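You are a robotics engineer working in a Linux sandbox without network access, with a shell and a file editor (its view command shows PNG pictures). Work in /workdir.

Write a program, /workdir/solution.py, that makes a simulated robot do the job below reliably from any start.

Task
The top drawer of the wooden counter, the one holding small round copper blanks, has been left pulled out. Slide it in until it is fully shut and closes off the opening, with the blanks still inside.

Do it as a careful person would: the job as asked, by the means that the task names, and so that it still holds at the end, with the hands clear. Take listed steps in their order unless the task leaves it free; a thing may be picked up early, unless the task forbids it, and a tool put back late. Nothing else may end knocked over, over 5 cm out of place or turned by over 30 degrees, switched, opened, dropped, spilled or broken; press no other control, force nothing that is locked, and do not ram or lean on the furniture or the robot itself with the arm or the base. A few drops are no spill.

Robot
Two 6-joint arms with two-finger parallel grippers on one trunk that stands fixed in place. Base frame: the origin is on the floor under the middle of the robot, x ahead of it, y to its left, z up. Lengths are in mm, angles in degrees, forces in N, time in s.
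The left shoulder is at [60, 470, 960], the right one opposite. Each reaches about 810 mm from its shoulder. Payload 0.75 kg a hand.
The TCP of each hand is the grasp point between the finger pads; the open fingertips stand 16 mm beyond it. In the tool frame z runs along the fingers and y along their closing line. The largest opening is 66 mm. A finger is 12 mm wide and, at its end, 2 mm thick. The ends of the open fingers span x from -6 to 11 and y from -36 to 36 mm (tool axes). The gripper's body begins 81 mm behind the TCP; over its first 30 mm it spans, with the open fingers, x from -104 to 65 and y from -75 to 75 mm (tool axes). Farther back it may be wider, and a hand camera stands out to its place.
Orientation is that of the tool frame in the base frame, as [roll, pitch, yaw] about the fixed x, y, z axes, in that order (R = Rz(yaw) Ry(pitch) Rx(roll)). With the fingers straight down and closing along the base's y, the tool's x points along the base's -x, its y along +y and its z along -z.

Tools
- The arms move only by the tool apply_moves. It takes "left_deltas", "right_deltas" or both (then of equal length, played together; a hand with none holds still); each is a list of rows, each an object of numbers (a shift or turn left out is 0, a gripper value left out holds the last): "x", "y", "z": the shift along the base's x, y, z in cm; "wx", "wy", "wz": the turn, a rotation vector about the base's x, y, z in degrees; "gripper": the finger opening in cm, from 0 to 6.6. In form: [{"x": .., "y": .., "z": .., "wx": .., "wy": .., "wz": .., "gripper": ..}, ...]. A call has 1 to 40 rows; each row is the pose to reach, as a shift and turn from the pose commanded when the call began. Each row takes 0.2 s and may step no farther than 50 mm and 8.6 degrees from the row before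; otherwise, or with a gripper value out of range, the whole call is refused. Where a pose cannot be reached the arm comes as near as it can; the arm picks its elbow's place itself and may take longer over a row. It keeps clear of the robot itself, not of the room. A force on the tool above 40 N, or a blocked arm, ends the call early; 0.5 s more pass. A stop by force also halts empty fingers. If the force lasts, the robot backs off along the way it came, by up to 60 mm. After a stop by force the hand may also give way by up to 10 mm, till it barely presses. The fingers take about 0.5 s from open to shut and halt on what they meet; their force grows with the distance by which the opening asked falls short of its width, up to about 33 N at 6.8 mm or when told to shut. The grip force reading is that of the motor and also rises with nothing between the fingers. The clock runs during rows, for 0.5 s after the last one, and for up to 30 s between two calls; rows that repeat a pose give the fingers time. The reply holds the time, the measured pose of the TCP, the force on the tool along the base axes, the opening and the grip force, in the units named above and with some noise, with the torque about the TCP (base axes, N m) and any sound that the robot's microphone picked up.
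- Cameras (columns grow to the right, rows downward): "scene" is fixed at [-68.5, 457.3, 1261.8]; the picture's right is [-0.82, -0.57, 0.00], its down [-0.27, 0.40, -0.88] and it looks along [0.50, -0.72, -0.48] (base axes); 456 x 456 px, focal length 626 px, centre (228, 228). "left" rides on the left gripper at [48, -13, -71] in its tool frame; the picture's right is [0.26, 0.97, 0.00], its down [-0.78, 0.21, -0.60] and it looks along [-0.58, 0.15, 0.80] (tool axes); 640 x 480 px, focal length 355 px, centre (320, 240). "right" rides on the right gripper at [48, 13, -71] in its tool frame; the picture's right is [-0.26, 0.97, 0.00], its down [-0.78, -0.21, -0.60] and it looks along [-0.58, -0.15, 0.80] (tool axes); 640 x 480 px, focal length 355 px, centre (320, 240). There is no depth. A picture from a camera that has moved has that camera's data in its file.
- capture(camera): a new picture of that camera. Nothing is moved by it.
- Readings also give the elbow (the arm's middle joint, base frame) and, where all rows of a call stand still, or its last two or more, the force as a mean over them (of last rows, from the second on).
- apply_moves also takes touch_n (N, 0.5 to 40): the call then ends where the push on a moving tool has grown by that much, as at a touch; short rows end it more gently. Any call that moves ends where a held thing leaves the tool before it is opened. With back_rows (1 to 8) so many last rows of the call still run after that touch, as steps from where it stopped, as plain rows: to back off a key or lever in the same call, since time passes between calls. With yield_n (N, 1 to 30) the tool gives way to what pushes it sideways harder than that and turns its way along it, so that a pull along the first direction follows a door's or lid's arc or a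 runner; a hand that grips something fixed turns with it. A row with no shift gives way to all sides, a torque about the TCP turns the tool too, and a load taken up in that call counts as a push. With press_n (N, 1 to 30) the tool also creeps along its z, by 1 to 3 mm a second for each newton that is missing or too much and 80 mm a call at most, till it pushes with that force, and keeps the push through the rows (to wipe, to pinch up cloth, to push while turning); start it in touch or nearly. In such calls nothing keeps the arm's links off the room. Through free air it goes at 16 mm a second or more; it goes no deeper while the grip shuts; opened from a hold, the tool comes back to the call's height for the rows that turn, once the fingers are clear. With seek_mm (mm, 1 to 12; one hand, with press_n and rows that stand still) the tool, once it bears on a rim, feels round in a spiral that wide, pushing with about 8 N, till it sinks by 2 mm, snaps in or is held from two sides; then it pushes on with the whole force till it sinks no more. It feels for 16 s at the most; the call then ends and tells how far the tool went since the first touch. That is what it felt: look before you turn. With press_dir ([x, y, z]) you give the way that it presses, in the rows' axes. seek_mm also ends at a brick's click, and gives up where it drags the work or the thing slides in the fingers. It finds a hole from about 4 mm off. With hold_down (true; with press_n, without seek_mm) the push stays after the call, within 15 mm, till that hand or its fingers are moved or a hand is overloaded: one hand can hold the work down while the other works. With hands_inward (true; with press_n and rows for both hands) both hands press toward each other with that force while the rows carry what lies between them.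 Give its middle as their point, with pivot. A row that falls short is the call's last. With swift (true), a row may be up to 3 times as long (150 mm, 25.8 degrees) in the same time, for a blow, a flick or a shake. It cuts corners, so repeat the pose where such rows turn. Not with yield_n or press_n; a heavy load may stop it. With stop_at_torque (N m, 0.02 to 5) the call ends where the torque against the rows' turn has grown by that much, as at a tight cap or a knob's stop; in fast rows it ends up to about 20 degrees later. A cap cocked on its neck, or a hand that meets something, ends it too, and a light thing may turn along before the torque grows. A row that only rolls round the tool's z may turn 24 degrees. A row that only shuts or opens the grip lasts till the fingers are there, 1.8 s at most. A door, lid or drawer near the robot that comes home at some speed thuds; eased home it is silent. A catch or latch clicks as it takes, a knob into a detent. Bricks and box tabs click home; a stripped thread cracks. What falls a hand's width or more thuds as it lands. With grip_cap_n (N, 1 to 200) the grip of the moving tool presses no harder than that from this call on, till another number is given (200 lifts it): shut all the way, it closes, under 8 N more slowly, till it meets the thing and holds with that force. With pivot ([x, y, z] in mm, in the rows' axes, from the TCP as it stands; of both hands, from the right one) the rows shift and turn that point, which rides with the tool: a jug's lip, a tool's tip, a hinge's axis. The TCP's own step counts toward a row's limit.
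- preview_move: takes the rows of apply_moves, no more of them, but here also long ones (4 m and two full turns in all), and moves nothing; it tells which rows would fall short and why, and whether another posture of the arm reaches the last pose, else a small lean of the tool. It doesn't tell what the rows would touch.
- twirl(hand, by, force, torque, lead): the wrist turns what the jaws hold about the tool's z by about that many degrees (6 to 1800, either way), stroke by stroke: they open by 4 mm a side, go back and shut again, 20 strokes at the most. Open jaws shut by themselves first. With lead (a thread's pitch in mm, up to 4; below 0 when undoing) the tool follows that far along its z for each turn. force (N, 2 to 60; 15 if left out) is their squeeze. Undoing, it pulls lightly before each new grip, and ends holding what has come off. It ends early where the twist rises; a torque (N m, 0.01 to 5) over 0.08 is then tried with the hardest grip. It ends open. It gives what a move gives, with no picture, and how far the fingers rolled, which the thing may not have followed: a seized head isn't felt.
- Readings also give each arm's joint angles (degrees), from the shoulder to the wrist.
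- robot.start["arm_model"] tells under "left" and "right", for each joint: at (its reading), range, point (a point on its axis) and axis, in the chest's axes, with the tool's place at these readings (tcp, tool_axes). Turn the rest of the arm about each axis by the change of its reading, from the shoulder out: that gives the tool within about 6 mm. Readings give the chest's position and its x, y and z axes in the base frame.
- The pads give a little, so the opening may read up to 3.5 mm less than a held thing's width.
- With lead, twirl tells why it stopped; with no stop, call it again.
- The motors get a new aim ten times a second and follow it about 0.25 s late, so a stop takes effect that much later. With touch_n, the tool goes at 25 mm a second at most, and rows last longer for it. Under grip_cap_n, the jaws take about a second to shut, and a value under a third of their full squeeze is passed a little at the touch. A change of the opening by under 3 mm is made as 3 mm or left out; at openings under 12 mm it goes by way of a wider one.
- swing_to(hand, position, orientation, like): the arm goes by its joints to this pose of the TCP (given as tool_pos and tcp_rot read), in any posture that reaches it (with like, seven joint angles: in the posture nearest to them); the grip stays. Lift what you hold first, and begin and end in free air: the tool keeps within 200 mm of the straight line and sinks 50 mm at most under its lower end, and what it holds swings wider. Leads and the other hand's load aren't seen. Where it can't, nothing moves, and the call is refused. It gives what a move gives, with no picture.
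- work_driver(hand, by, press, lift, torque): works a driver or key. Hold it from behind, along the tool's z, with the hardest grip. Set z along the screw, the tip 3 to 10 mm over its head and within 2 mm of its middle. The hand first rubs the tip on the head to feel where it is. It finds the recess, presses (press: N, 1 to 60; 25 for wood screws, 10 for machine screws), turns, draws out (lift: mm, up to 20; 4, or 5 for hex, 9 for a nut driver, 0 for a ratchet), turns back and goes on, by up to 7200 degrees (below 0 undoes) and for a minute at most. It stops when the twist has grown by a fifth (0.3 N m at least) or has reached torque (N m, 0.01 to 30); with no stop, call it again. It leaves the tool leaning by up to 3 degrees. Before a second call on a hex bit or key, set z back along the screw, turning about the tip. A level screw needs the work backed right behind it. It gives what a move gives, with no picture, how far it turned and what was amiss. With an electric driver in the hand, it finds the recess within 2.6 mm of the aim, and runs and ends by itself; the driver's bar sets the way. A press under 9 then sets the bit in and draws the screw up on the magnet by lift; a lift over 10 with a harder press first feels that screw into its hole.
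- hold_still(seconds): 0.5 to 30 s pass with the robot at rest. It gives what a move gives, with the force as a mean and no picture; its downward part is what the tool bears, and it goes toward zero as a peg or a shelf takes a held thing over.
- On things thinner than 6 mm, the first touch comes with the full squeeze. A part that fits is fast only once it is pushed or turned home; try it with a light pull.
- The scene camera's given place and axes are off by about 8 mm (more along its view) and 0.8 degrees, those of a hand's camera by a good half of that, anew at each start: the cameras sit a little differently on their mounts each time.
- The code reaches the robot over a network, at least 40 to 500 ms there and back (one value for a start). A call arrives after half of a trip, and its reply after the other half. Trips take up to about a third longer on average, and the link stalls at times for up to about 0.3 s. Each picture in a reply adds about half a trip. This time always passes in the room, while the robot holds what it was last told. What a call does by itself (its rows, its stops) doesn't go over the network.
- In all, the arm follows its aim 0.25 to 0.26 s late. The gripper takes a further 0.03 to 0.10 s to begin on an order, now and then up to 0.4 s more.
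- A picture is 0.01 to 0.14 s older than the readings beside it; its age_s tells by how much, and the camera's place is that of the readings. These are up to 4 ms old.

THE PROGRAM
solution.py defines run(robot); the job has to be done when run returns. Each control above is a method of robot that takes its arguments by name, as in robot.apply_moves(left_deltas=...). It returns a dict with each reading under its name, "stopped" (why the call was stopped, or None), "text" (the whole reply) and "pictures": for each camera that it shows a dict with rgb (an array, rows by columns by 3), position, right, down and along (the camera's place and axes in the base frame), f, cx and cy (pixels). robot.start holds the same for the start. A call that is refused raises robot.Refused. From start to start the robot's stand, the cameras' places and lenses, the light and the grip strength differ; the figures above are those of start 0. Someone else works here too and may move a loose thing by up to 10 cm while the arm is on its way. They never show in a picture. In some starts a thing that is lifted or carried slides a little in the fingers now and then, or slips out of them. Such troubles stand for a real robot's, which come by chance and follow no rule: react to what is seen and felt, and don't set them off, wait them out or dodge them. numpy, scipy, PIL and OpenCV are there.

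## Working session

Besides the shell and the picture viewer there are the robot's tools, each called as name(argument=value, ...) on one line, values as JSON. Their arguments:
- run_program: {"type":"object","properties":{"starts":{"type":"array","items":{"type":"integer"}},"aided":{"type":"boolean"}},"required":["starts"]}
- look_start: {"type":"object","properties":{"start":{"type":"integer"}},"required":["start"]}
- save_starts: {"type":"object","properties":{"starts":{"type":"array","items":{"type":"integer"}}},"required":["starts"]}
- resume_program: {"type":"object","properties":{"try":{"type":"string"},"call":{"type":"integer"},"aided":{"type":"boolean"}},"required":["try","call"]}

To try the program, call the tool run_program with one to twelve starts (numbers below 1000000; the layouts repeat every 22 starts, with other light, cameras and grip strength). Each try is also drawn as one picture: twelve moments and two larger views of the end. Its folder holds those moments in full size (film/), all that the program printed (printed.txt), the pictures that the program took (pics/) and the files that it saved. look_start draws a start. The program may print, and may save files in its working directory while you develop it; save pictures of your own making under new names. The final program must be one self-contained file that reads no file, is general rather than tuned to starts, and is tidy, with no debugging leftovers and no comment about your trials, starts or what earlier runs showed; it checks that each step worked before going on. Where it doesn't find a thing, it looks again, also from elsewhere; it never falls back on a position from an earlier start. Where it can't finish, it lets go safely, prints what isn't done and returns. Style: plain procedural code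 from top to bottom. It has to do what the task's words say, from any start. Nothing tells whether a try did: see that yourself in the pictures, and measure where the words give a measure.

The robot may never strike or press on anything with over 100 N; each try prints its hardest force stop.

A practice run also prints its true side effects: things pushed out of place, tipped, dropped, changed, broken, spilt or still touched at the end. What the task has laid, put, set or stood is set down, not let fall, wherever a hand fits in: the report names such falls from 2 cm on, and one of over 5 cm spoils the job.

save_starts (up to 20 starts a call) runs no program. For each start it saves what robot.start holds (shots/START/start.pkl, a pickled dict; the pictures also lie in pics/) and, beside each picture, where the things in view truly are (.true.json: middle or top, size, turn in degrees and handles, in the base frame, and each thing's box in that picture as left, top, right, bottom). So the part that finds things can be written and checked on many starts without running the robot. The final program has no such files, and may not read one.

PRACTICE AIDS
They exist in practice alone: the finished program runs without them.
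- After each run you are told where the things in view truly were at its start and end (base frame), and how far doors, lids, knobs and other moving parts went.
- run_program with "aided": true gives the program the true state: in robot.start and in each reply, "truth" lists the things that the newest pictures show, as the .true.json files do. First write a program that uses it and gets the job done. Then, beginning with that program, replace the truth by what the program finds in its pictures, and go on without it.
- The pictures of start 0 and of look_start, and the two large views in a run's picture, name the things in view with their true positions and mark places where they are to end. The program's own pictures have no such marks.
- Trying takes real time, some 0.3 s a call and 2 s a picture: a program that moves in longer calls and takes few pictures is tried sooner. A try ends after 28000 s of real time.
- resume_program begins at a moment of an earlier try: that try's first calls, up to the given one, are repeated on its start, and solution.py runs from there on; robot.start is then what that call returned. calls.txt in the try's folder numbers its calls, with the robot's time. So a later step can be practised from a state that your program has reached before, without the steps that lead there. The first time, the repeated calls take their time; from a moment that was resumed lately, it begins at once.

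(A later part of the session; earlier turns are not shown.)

run_program(starts=[211,347,589,1024,2718,3141,7777,12005,40321,65538,250013,987654])

```text
start 211: the program ran to its end; ended at 42 s after 20 calls; force stops 0; side effects: none; picture: runs/007_start211/film.png
truly, at the start (base frame, mm): middle top drawer middle [493.0, -50.0, 757.0], slid to 180.0 (shut 0.0, open 400.0); trivet middle [627.0, -240.0, 959.0], turned -90.0 degrees; firing rack middle [620.0, -240.0, 942.0], turned -90.0 degrees; firebrick middle [620.0, -240.0, 916.0], turned -90.0 degrees; copper blank middle [420.0, 90.0, 727.0], turned -90.0 degrees; copper blank middle [428.0, 45.0, 727.0], turned -90.0 degrees; copper blank middle [420.0, 0.0, 727.0], turned -90.0 degrees; star disc middle [420.0, -150.0, 728.0], turned -90.0 degrees; copper blank middle [428.0, -45.0, 727.0], turned -90.0 degrees; kiln power switch middle [628.0, -500.0, 958.0], turned to -0.0 degrees (shut 0.0, open 24.0); firing fork middle [570.0, 165.0, 911.0], turned -86.0 degrees; firebrick scrap middle [770.0, 8.0, 902.0], turned -70.0 degrees
truly, at the end (base frame, mm): middle top drawer middle [673.0, -50.0, 757.0], slid to -0.0 (shut 0.0, open 400.0); firing fork middle [570.0, 165.0, 911.0], turned -86.0 degrees; trivet middle [627.0, -240.0, 959.0], turned -90.0 degrees; firing rack middle [620.0, -240.0, 942.0], turned -90.0 degrees; firebrick middle [620.0, -240.0, 916.0], turned -90.0 degrees; star disc middle [604.0, -150.0, 728.0], turned -90.0 degrees
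truly, parts that move: middle top drawer slides from 0 (shut) to 400 (open) mm: 180 at the start, -0 to 180 on the way, -0 at the end; kiln power switch turns from 0 (shut) to 24 (open) degrees: -0 at the start, -0 to -0 on the way, -0 at the end; center drawer slides from 0 (shut) to 400 (open) mm: 0 at the start, 0 to 0 on the way, 0 at the end; right top drawer slides from 0 (shut) to 400 (open) mm: 0 at the start, 0 to 0 on the way, 0 at the end
Drawer: front_x 320, top_z 861, counter_x 471, blanks 4, middle_y -41, width 427
Done: the drawer is shut, within 1.3 mm of its neighbour.

start 347: the program ran to its end; ended at 47 s after 20 calls; force stops 0; side effects: none; picture: runs/007_start347/film.png
truly, at the start (base frame, mm): middle top drawer middle [493.0, 0.0, 757.0], slid to 180.0 (shut 0.0, open 400.0); copper blank middle [420.0, 140.0, 727.0], turned -90.0 degrees; firing fork middle [570.0, 215.0, 911.0], turned -86.0 degrees; copper blank middle [428.0, 95.0, 727.0], turned -90.0 degrees; copper blank middle [420.0, 50.0, 727.0], turned -90.0 degrees; star disc middle [420.0, -100.0, 728.0], turned -90.0 degrees; trivet middle [627.0, -190.0, 959.0], turned -90.0 degrees; firing rack middle [620.0, -190.0, 942.0], turned -90.0 degrees; copper blank middle [428.0, 5.0, 727.0], turned -90.0 degrees; firebrick middle [620.0, -190.0, 916.0], turned -90.0 degrees; firebrick scrap middle [770.0, 58.0, 902.0], turned -70.0 degrees
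truly, at the end (base frame, mm): middle top drawer middle [673.0, 0.0, 757.0], slid to -0.0 (shut 0.0, open 400.0); firing fork middle [570.0, 215.0, 911.0], turned -86.0 degrees; trivet middle [627.0, -190.0, 959.0], turned -90.0 degrees; firing rack middle [620.0, -190.0, 942.0], turned -90.0 degrees; firebrick middle [620.0, -190.0, 916.0], turned -90.0 degrees
truly, parts that move: middle top drawer slides from 0 (shut) to 400 (open) mm: 180 at the start, -0 to 180 on the way, -0 at the end; center drawer slides from 0 (shut) to 400 (open) mm: 0 at the start, 0 to 0 on the way, 0 at the end; right top drawer slides from 0 (shut) to 400 (open) mm: 0 at the start, 0 to 0 on the way, 0 at the end
Drawer: front_x 321, top_z 857, counter_x 472, blanks 4, middle_y -0, width 416
Done: the drawer is shut, within 2.6 mm of its neighbour.

start 589: the program ran to its end; ended at 42 s after 20 calls; force stops 0; side effects: none; picture: runs/007_start589/film.png
truly, at the start (base frame, mm): middle top drawer middle [493.0, 0.0, 757.0], slid to 180.0 (shut 0.0, open 400.0); firing fork middle [570.0, 215.0, 911.0], turned -86.0 degrees; copper blank middle [420.0, 140.0, 727.0], turned -90.0 degrees; star disc middle [420.0, -100.0, 728.0], turned -90.0 degrees; copper blank middle [428.0, 95.0, 727.0], turned -90.0 degrees; trivet middle [627.0, -190.0, 959.0], turned -90.0 degrees; firing rack middle [620.0, -190.0, 942.0], turned -90.0 degrees; firebrick middle [620.0, -190.0, 916.0], turned -90.0 degrees; copper blank middle [420.0, 50.0, 727.0], turned -90.0 degrees; copper blank middle [428.0, 5.0, 727.0], turned -90.0 degrees; firebrick scrap middle [770.0, 58.0, 902.0], turned -70.0 degrees; kiln power switch middle [628.0, -450.0, 958.0], turned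 to -0.0 degrees (shut 0.0, open 24.0)
truly, at the end (base frame, mm): middle top drawer middle [673.0, 0.0, 757.0], slid to -0.0 (shut 0.0, open 400.0); firing fork middle [570.0, 215.0, 911.0], turned -86.0 degrees; trivet middle [627.0, -190.0, 959.0], turned -90.0 degrees; firing rack middle [620.0, -190.0, 942.0], turned -90.0 degrees; firebrick middle [620.0, -190.0, 916.0], turned -90.0 degrees; star disc middle [607.0, -100.0, 728.0], turned -90.0 degrees; kiln power switch middle [628.0, -450.0, 958.0], turned to -0.0 degrees (shut 0.0, open 24.0)
truly, parts that move: middle top drawer slides from 0 (shut) to 400 (open) mm: 180 at the start, -0 to 180 on the way, -0 at the end; kiln power switch turns from 0 (shut) to 24 (open) degrees: -0 at the start, -0 to -0 on the way, -0 at the end; center drawer slides from 0 (shut) to 400 (open) mm: 0 at the start, 0 to 0 on the way, 0 at the end; right top drawer slides from 0 (shut) to 400 (open) mm: 0 at the start, 0 to 0 on the way, 0 at the end
Drawer: front_x 324, top_z 855, counter_x 472, blanks 4, middle_y -2, width 418
Done: the drawer is shut, within 1.4 mm of its neighbour.

start 1024: the program ran to its end; ended at 43 s after 20 calls; force stops 0; side effects: none; picture: runs/007_start1024/film.png
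truly, at the start (base frame, mm): middle top drawer middle [543.0, 0.0, 757.0], slid to 180.0 (shut 0.0, open 400.0); copper blank middle [470.0, 140.0, 727.0], turned -90.0 degrees; copper blank middle [478.0, 95.0, 727.0], turned -90.0 degrees; copper blank middle [470.0, 50.0, 727.0], turned -90.0 degrees; copper blank middle [478.0, 5.0, 727.0], turned -90.0 degrees; star disc middle [470.0, -100.0, 728.0], turned -90.0 degrees; firing rack middle [670.0, -190.0, 942.0], turned -90.0 degrees; firebrick middle [670.0, -190.0, 916.0], turned -90.0 degrees; firing fork middle [620.0, 215.0, 911.0], turned -86.0 degrees
truly, at the end (base frame, mm): middle top drawer middle [723.0, 0.0, 757.0], slid to -0.0 (shut 0.0, open 400.0); firing fork middle [620.0, 215.0, 911.0], turned -86.0 degrees; trivet middle [677.0, -190.0, 959.0], turned -90.0 degrees; firing rack middle [670.0, -190.0, 942.0], turned -90.0 degrees
truly, parts that move: middle top drawer slides from 0 (shut) to 400 (open) mm: 180 at the start, -0 to 180 on the way, -0 at the end; center drawer slides from 0 (shut) to 400 (open) mm: 0 at the start, 0 to 0 on the way, 0 at the end; left top drawer slides from 0 (shut) to 400 (open) mm: 0 at the start, 0 to 0 on the way, 0 at the end
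Drawer: front_x 367, top_z 856, counter_x 515, blanks 2, middle_y 2, width 416
Done: the drawer is shut, within 1.4 mm of its neighbour.

start 2718: the program ran to its end; ended at 41 s after 20 calls; force stops 0; side effects: none; picture: runs/007_start2718/film.png
truly, at the start (base frame, mm): middle top drawer middle [543.0, 0.0, 757.0], slid to 180.0 (shut 0.0, open 400.0); star disc middle [470.0, -100.0, 728.0], turned -90.0 degrees; firing fork middle [620.0, 215.0, 911.0], turned -86.0 degrees; copper blank middle [470.0, 140.0, 727.0], turned -90.0 degrees; copper blank middle [478.0, 95.0, 727.0], turned -90.0 degrees; copper blank middle [478.0, 5.0, 727.0], turned -90.0 degrees; copper blank middle [470.0, 50.0, 727.0], turned -90.0 degrees; firebrick middle [670.0, -190.0, 916.0], turned -90.0 degrees; firing rack middle [670.0, -190.0, 942.0], turned -90.0 degrees; trivet middle [677.0, -190.0, 959.0], turned -90.0 degrees; kiln power switch middle [679.0, -450.0, 958.0], turned to -0.0 degrees (shut 0.0, open 24.0); left top drawer middle [723.0, 500.0, 757.0], slid to 0.0 (shut 0.0, open 400.0)
truly, at the end (base frame, mm): middle top drawer middle [723.0, 0.0, 757.0], slid to -0.0 (shut 0.0, open 400.0); firing fork middle [620.0, 215.0, 911.0], turned -86.0 degrees; trivet middle [677.0, -190.0, 959.0], turned -90.0 degrees; firing rack middle [670.0, -190.0, 942.0], turned -90.0 degrees
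truly, parts that move: middle top drawer slides from 0 (shut) to 400 (open) mm: 180 at the start, -0 to 180 on the way, -0 at the end; kiln power switch turns from 0 (shut) to 24 (open) degrees: -0 at the start, -0 to -0 on the way, -0 at the end; left top drawer slides from 0 (shut) to 400 (open) mm: 0 at the start, 0 to 0 on the way, 0 at the end
Drawer: front_x 373, top_z 856, counter_x 517, blanks 2, middle_y 0, width 423
Done: the drawer is shut, within 1.4 mm of its neighbour.

start 3141: the program ran to its end; ended at 42 s after 20 calls; force stops 0; side effects: none; picture: runs/007_start3141/film.png
truly, at the start (base frame, mm): middle top drawer middle [493.0, 0.0, 757.0], slid to 180.0 (shut 0.0, open 400.0); star disc middle [420.0, -100.0, 728.0], turned -90.0 degrees; firing rack middle [620.0, -190.0, 942.0], turned -90.0 degrees; trivet middle [627.0, -190.0, 959.0], turned -90.0 degrees; firebrick middle [620.0, -190.0, 916.0], turned -90.0 degrees; copper blank middle [428.0, 5.0, 727.0], turned -90.0 degrees; copper blank middle [420.0, 50.0, 727.0], turned -90.0 degrees; copper blank middle [420.0, 140.0, 727.0], turned -90.0 degrees; copper blank middle [428.0, 95.0, 727.0], turned -90.0 degrees; firing fork middle [570.0, 215.0, 911.0], turned -86.0 degrees; kiln power switch middle [628.0, -450.0, 958.0], turned to -0.0 degrees (shut 0.0, open 24.0)
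truly, at the end (base frame, mm): middle top drawer middle [673.0, 0.0, 757.0], slid to -0.0 (shut 0.0, open 400.0); firing fork middle [570.0, 215.0, 911.0], turned -86.0 degrees; trivet middle [627.0, -190.0, 959.0], turned -90.0 degrees; firing rack middle [620.0, -190.0, 942.0], turned -90.0 degrees; firebrick middle [620.0, -190.0, 916.0], turned -90.0 degrees; kiln power switch middle [628.0, -450.0, 958.0], turned to -0.0 degrees (shut 0.0, open 24.0)
truly, parts that move: middle top drawer slides from 0 (shut) to 400 (open) mm: 180 at the start, -0 to 180 on the way, -0 at the end; kiln power switch turns from 0 (shut) to 24 (open) degrees: -0 at the start, -0 to -0 on the way, -0 at the end; center drawer slides from 0 (shut) to 400 (open) mm: 0 at the start, 0 to 0 on the way, 0 at the end; right top drawer slides from 0 (shut) to 400 (open) mm: 0 at the start, 0 to 0 on the way, 0 at the end
Drawer: front_x 319, top_z 857, counter_x 468, blanks 4, middle_y -1, width 418
Done: the drawer is shut, within 0.0 mm of its neighbour.

start 7777: the program ran to its end; ended at 43 s after 20 calls; force stops 0; side effects: none; picture: runs/007_start7777/film.png
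truly, at the start (base frame, mm): middle top drawer middle [493.0, 0.0, 757.0], slid to 180.0 (shut 0.0, open 400.0); star disc middle [420.0, -100.0, 728.0], turned -90.0 degrees; firing rack middle [620.0, -190.0, 942.0], turned -90.0 degrees; firebrick middle [620.0, -190.0, 916.0], turned -90.0 degrees; trivet middle [627.0, -190.0, 959.0], turned -90.0 degrees; copper blank middle [428.0, 5.0, 727.0], turned -90.0 degrees; copper blank middle [420.0, 50.0, 727.0], turned -90.0 degrees; copper blank middle [420.0, 140.0, 727.0], turned -90.0 degrees; copper blank middle [428.0, 95.0, 727.0], turned -90.0 degrees; firing fork middle [570.0, 215.0, 911.0], turned -86.0 degrees; firebrick scrap middle [770.0, 58.0, 902.0], turned -70.0 degrees
truly, at the end (base frame, mm): middle top drawer middle [673.0, 0.0, 757.0], slid to -0.0 (shut 0.0, open 400.0); firing fork middle [570.0, 215.0, 911.0], turned -86.0 degrees; trivet middle [627.0, -190.0, 959.0], turned -90.0 degrees; firing rack middle [620.0, -190.0, 942.0], turned -90.0 degrees; firebrick middle [620.0, -190.0, 916.0], turned -90.0 degrees; kiln power switch middle [628.0, -450.0, 958.0], turned to -0.0 degrees (shut 0.0, open 24.0)
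truly, parts that move: middle top drawer slides from 0 (shut) to 400 (open) mm: 180 at the start, -0 to 180 on the way, -0 at the end; center drawer slides from 0 (shut) to 400 (open) mm: 0 at the start, 0 to 0 on the way, 0 at the end; left top drawer slides from 0 (shut) to 400 (open) mm: 0 at the start, 0 to 0 on the way, 0 at the end; kiln power switch turns from 0 (shut) to 24 (open) degrees: -0 at the start, -0 to -0 on the way, -0 at the end
Drawer: front_x 319, top_z 855, counter_x 470, blanks 4, middle_y 2, width 423
Done: the drawer is shut, within 0.0 mm of its neighbour.

start 12005: the program ran to its end; ended at 45 s after 20 calls; force stops 0; side effects: none; picture: runs/007_start12005/film.png
truly, at the start (base frame, mm): middle top drawer middle [543.0, 0.0, 757.0], slid to 180.0 (shut 0.0, open 400.0); copper blank middle [470.0, 140.0, 727.0], turned -90.0 degrees; copper blank middle [478.0, 95.0, 727.0], turned -90.0 degrees; copper blank middle [470.0, 50.0, 727.0], turned -90.0 degrees; copper blank middle [478.0, 5.0, 727.0], turned -90.0 degrees; star disc middle [470.0, -100.0, 728.0], turned -90.0 degrees; firing rack middle [670.0, -190.0, 942.0], turned -90.0 degrees; firebrick middle [670.0, -190.0, 916.0], turned -90.0 degrees; firing fork middle [620.0, 215.0, 911.0], turned -86.0 degrees
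truly, at the end (base frame, mm): middle top drawer middle [723.0, 0.0, 757.0], slid to -0.0 (shut 0.0, open 400.0); firing fork middle [620.0, 215.0, 911.0], turned -86.0 degrees; trivet middle [677.0, -190.0, 959.0], turned -90.0 degrees; firing rack middle [670.0, -190.0, 942.0], turned -90.0 degrees
truly, parts that move: middle top drawer slides from 0 (shut) to 400 (open) mm: 180 at the start, -0 to 180 on the way, -0 at the end; left top drawer slides from 0 (shut) to 400 (open) mm: 0 at the start, 0 to 0 on the way, 0 at the end
Drawer: front_x 369, top_z 857, counter_x 516, blanks 3, middle_y 4, width 426
Done: the drawer is shut, within 1.4 mm of its neighbour.

start 40321: the program ran to its end; ended at 43 s after 20 calls; force stops 0; side effects: none; picture: runs/007_start40321/film.png
truly, at the start (base frame, mm): middle top drawer middle [493.0, 0.0, 757.0], slid to 180.0 (shut 0.0, open 400.0); star disc middle [420.0, -100.0, 728.0], turned -90.0 degrees; firing rack middle [620.0, -190.0, 942.0], turned -90.0 degrees; firebrick middle [620.0, -190.0, 916.0], turned -90.0 degrees; firing fork middle [570.0, 215.0, 911.0], turned -86.0 degrees; copper blank middle [420.0, 140.0, 727.0], turned -90.0 degrees; copper blank middle [428.0, 95.0, 727.0], turned -90.0 degrees; copper blank middle [428.0, 5.0, 727.0], turned -90.0 degrees; copper blank middle [420.0, 50.0, 727.0], turned -90.0 degrees
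truly, at the end (base frame, mm): middle top drawer middle [673.0, 0.0, 757.0], slid to -0.0 (shut 0.0, open 400.0); firing fork middle [570.0, 215.0, 911.0], turned -86.0 degrees; trivet middle [627.0, -190.0, 959.0], turned -90.0 degrees; firing rack middle [620.0, -190.0, 942.0], turned -90.0 degrees; firebrick middle [620.0, -190.0, 916.0], turned -90.0 degrees
truly, parts that move: middle top drawer slides from 0 (shut) to 400 (open) mm: 180 at the start, -0 to 180 on the way, -0 at the end; center drawer slides from 0 (shut) to 400 (open) mm: 0 at the start, 0 to 0 on the way, 0 at the end; right top drawer slides from 0 (shut) to 400 (open) mm: 0 at the start, 0 to 0 on the way, 0 at the end
Drawer: front_x 319, top_z 858, counter_x 468, blanks 3, middle_y -4, width 411
Done: the drawer is shut, within 1.3 mm of its neighbour.

start 65538: the program ran to its end; ended at 42 s after 20 calls; force stops 0; side effects: none; picture: runs/007_start65538/film.png
truly, at the start (base frame, mm): middle top drawer middle [543.0, 0.0, 757.0], slid to 180.0 (shut 0.0, open 400.0); copper blank middle [470.0, 140.0, 727.0], turned -90.0 degrees; copper blank middle [478.0, 95.0, 727.0], turned -90.0 degrees; copper blank middle [470.0, 50.0, 727.0], turned -90.0 degrees; copper blank middle [478.0, 5.0, 727.0], turned -90.0 degrees; firing fork middle [620.0, 215.0, 911.0], turned -86.0 degrees; star disc middle [470.0, -100.0, 728.0], turned -90.0 degrees; trivet middle [677.0, -190.0, 959.0], turned -90.0 degrees; firing rack middle [670.0, -190.0, 942.0], turned -90.0 degrees; firebrick middle [670.0, -190.0, 916.0], turned -90.0 degrees
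truly, at the end (base frame, mm): middle top drawer middle [723.0, 0.0, 757.0], slid to -0.0 (shut 0.0, open 400.0); firing fork middle [620.0, 215.0, 911.0], turned -86.0 degrees; trivet middle [677.0, -190.0, 959.0], turned -90.0 degrees; firing rack middle [670.0, -190.0, 942.0], turned -90.0 degrees
truly, parts that move: middle top drawer slides from 0 (shut) to 400 (open) mm: 180 at the start, -0 to 180 on the way, -0 at the end; center drawer slides from 0 (shut) to 400 (open) mm: 0 at the start, 0 to 0 on the way, 0 at the end; left top drawer slides from 0 (shut) to 400 (open) mm: 0 at the start, 0 to 0 on the way, 0 at the end
Drawer: front_x 367, top_z 862, counter_x 514, blanks 2, middle_y 2, width 429
Done: the drawer is shut, within 0.0 mm of its neighbour.

start 250013: the program ran to its end; ended at 40 s after 20 calls; force stops 0; side effects: none; picture: runs/007_start250013/film.png
truly, at the start (base frame, mm): middle top drawer middle [493.0, 0.0, 757.0], slid to 180.0 (shut 0.0, open 400.0); copper blank middle [420.0, 140.0, 727.0], turned -90.0 degrees; star disc middle [420.0, -100.0, 728.0], turned -90.0 degrees; copper blank middle [428.0, 95.0, 727.0], turned -90.0 degrees; firebrick middle [620.0, -190.0, 916.0], turned -90.0 degrees; firing fork middle [570.0, 215.0, 911.0], turned -86.0 degrees; copper blank middle [420.0, 50.0, 727.0], turned -90.0 degrees; copper blank middle [428.0, 5.0, 727.0], turned -90.0 degrees; firebrick scrap middle [770.0, 58.0, 902.0], turned -70.0 degrees
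truly, at the end (base frame, mm): middle top drawer middle [673.0, 0.0, 757.0], slid to -0.0 (shut 0.0, open 400.0); firing fork middle [570.0, 215.0, 911.0], turned -86.0 degrees; trivet middle [627.0, -190.0, 959.0], turned -90.0 degrees; firing rack middle [620.0, -190.0, 942.0], turned -90.0 degrees; firebrick middle [620.0, -190.0, 916.0], turned -90.0 degrees; kiln power switch middle [628.0, -450.0, 958.0], turned to -0.0 degrees (shut 0.0, open 24.0)
truly, parts that move: middle top drawer slides from 0 (shut) to 400 (open) mm: 180 at the start, -0 to 180 on the way, -0 at the end; center drawer slides from 0 (shut) to 400 (open) mm: 0 at the start, 0 to 0 on the way, 0 at the end; kiln power switch turns from 0 (shut) to 24 (open) degrees: -0 at the start, -0 to -0 on the way, -0 at the end; right top drawer slides from 0 (shut) to 400 (open) mm: 0 at the start, 0 to 0 on the way, 0 at the end
Drawer: front_x 321, top_z 856, counter_x 471, blanks 4, middle_y -4, width 424
Done: the drawer is shut, within 1.3 mm of its neighbour.

start 987654: the program ran to its end; ended at 43 s after 20 calls; force stops 0; side effects: none; picture: runs/007_start987654/film.png
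truly, at the start (base frame, mm): middle top drawer middle [493.0, 0.0, 757.0], slid to 180.0 (shut 0.0, open 400.0); copper blank middle [420.0, 140.0, 727.0], turned -90.0 degrees; copper blank middle [428.0, 95.0, 727.0], turned -90.0 degrees; star disc middle [420.0, -100.0, 728.0], turned -90.0 degrees; copper blank middle [420.0, 50.0, 727.0], turned -90.0 degrees; firebrick middle [620.0, -190.0, 916.0], turned -90.0 degrees; firing fork middle [570.0, 215.0, 911.0], turned -86.0 degrees; copper blank middle [428.0, 5.0, 727.0], turned -90.0 degrees
truly, at the end (base frame, mm): middle top drawer middle [673.0, 0.0, 757.0], slid to -0.0 (shut 0.0, open 400.0); firing fork middle [570.0, 215.0, 911.0], turned -86.0 degrees; trivet middle [627.0, -190.0, 959.0], turned -90.0 degrees; firing rack middle [620.0, -190.0, 942.0], turned -90.0 degrees; firebrick middle [620.0, -190.0, 916.0], turned -90.0 degrees; kiln power switch middle [628.0, -450.0, 958.0], turned to -0.0 degrees (shut 0.0, open 24.0)
truly, parts that move: middle top drawer slides from 0 (shut) to 400 (open) mm: 180 at the start, -0 to 180 on the way, -0 at the end; center drawer slides from 0 (shut) to 400 (open) mm: 0 at the start, 0 to 0 on the way, 0 at the end; left top drawer slides from 0 (shut) to 400 (open) mm: 0 at the start, 0 to 0 on the way, 0 at the end; kiln power switch turns from 0 (shut) to 24 (open) degrees: -0 at the start, -0 to -0 on the way, -0 at the end
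Drawer: front_x 320, top_z 859, counter_x 470, blanks 4, middle_y 2, width 414
Done: the drawer is shut, within 1.3 mm of its neighbour.
```

View /workdir/runs/007_start1024/film.png

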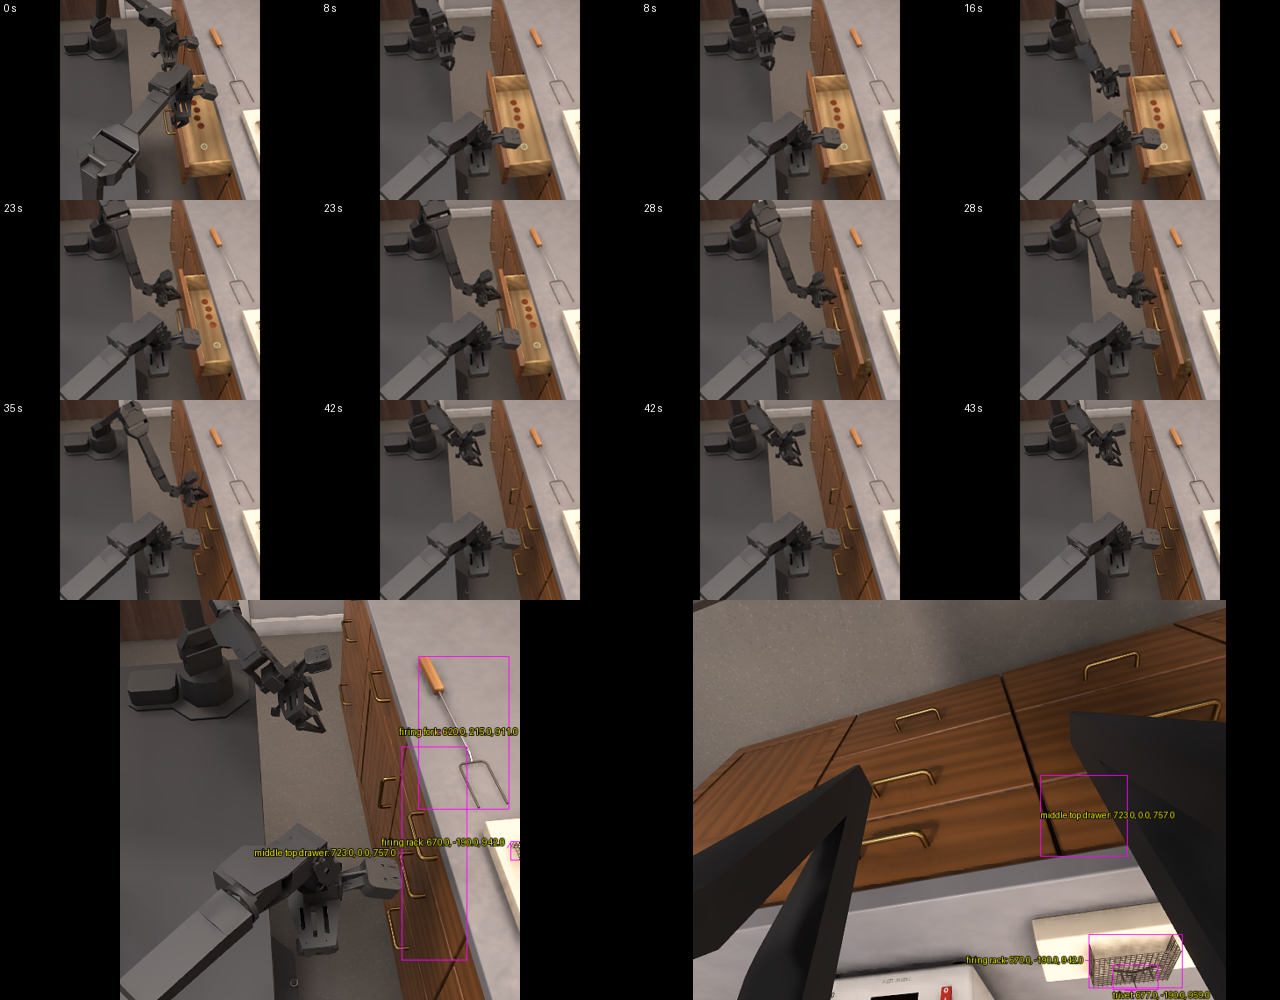

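View /workdir/runs/007_start347/film.png

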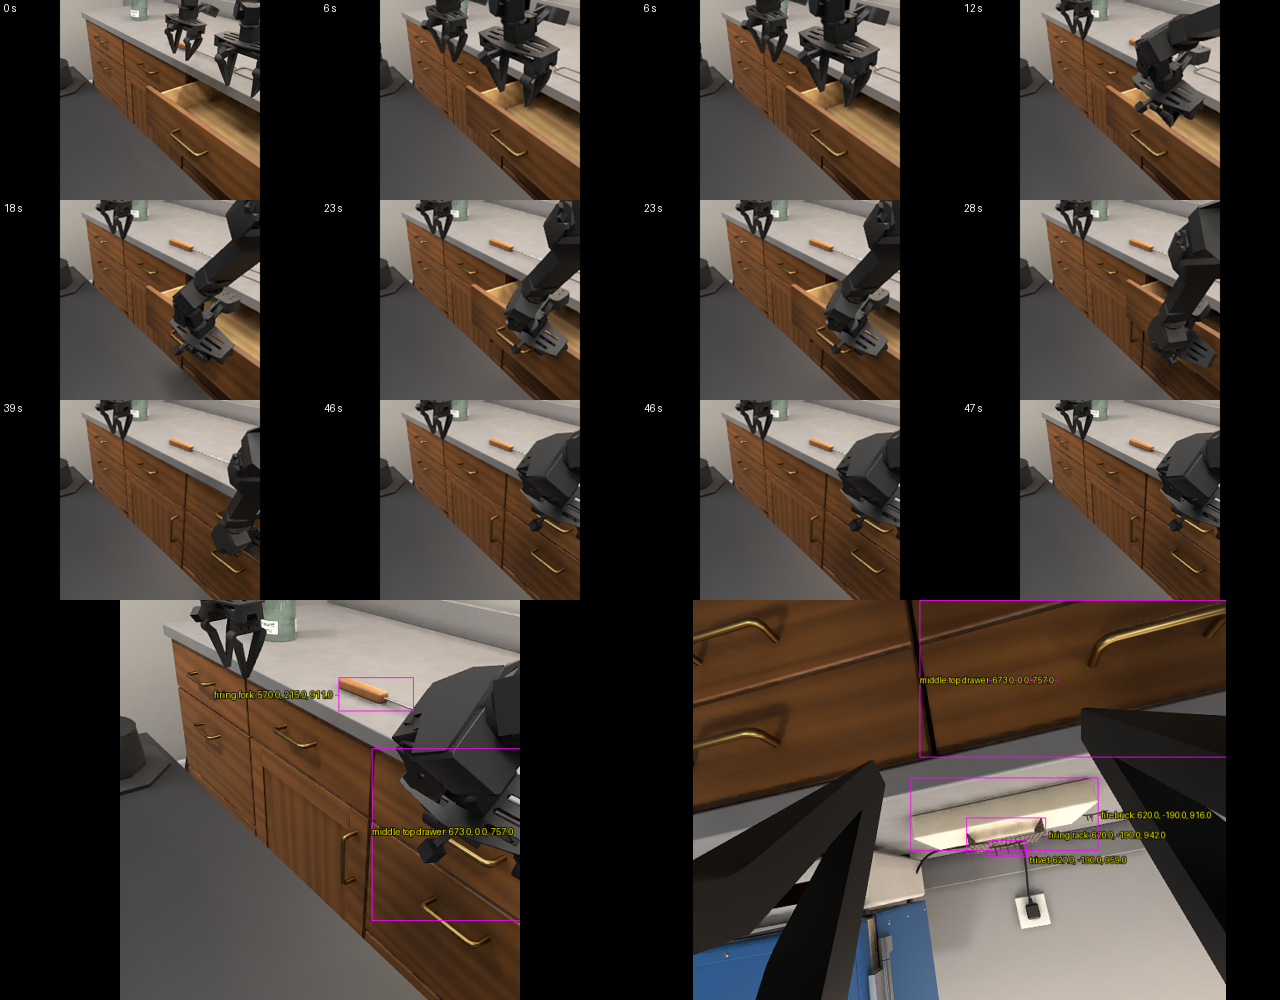

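```bash
cd /workdir && cut -c1-200 runs/007_start347/calls.txt; for d in runs/007_*; do echo $d $(grep -ci thud $d/calls.txt) $(grep -ci stop $d/calls.txt); done; cmp solution.py clean.py && cmp solution.py runs/007_start347/solution.py && echo same
```

```text
1 2.1 s apply_moves
2 2.4 s capture
3 3.0 s capture
4 5.5 s apply_moves
5 5.9 s capture
6 6.5 s capture
7 9.7 s apply_moves
8 12.0 s apply_moves
9 17.6 s apply_moves
10 20.2 s apply_moves
11 22.8 s apply_moves
12 25.4 s apply_moves
13 28.2 s apply_moves
14 31.0 s apply_moves
15 32.8 s apply_moves
16 38.7 s apply_moves
17 41.1 s apply_moves
18 43.3 s apply_moves
19 46.0 s apply_moves
20 46.3 s capture
runs/007_start1024 0 0
runs/007_start12005 0 0
runs/007_start211 0 0
runs/007_start250013 0 0
runs/007_start2718 0 0
runs/007_start3141 0 0
runs/007_start347 0 0
runs/007_start40321 0 0
runs/007_start589 0 0
runs/007_start65538 0 0
runs/007_start7777 0 0
runs/007_start987654 0 0
same
```

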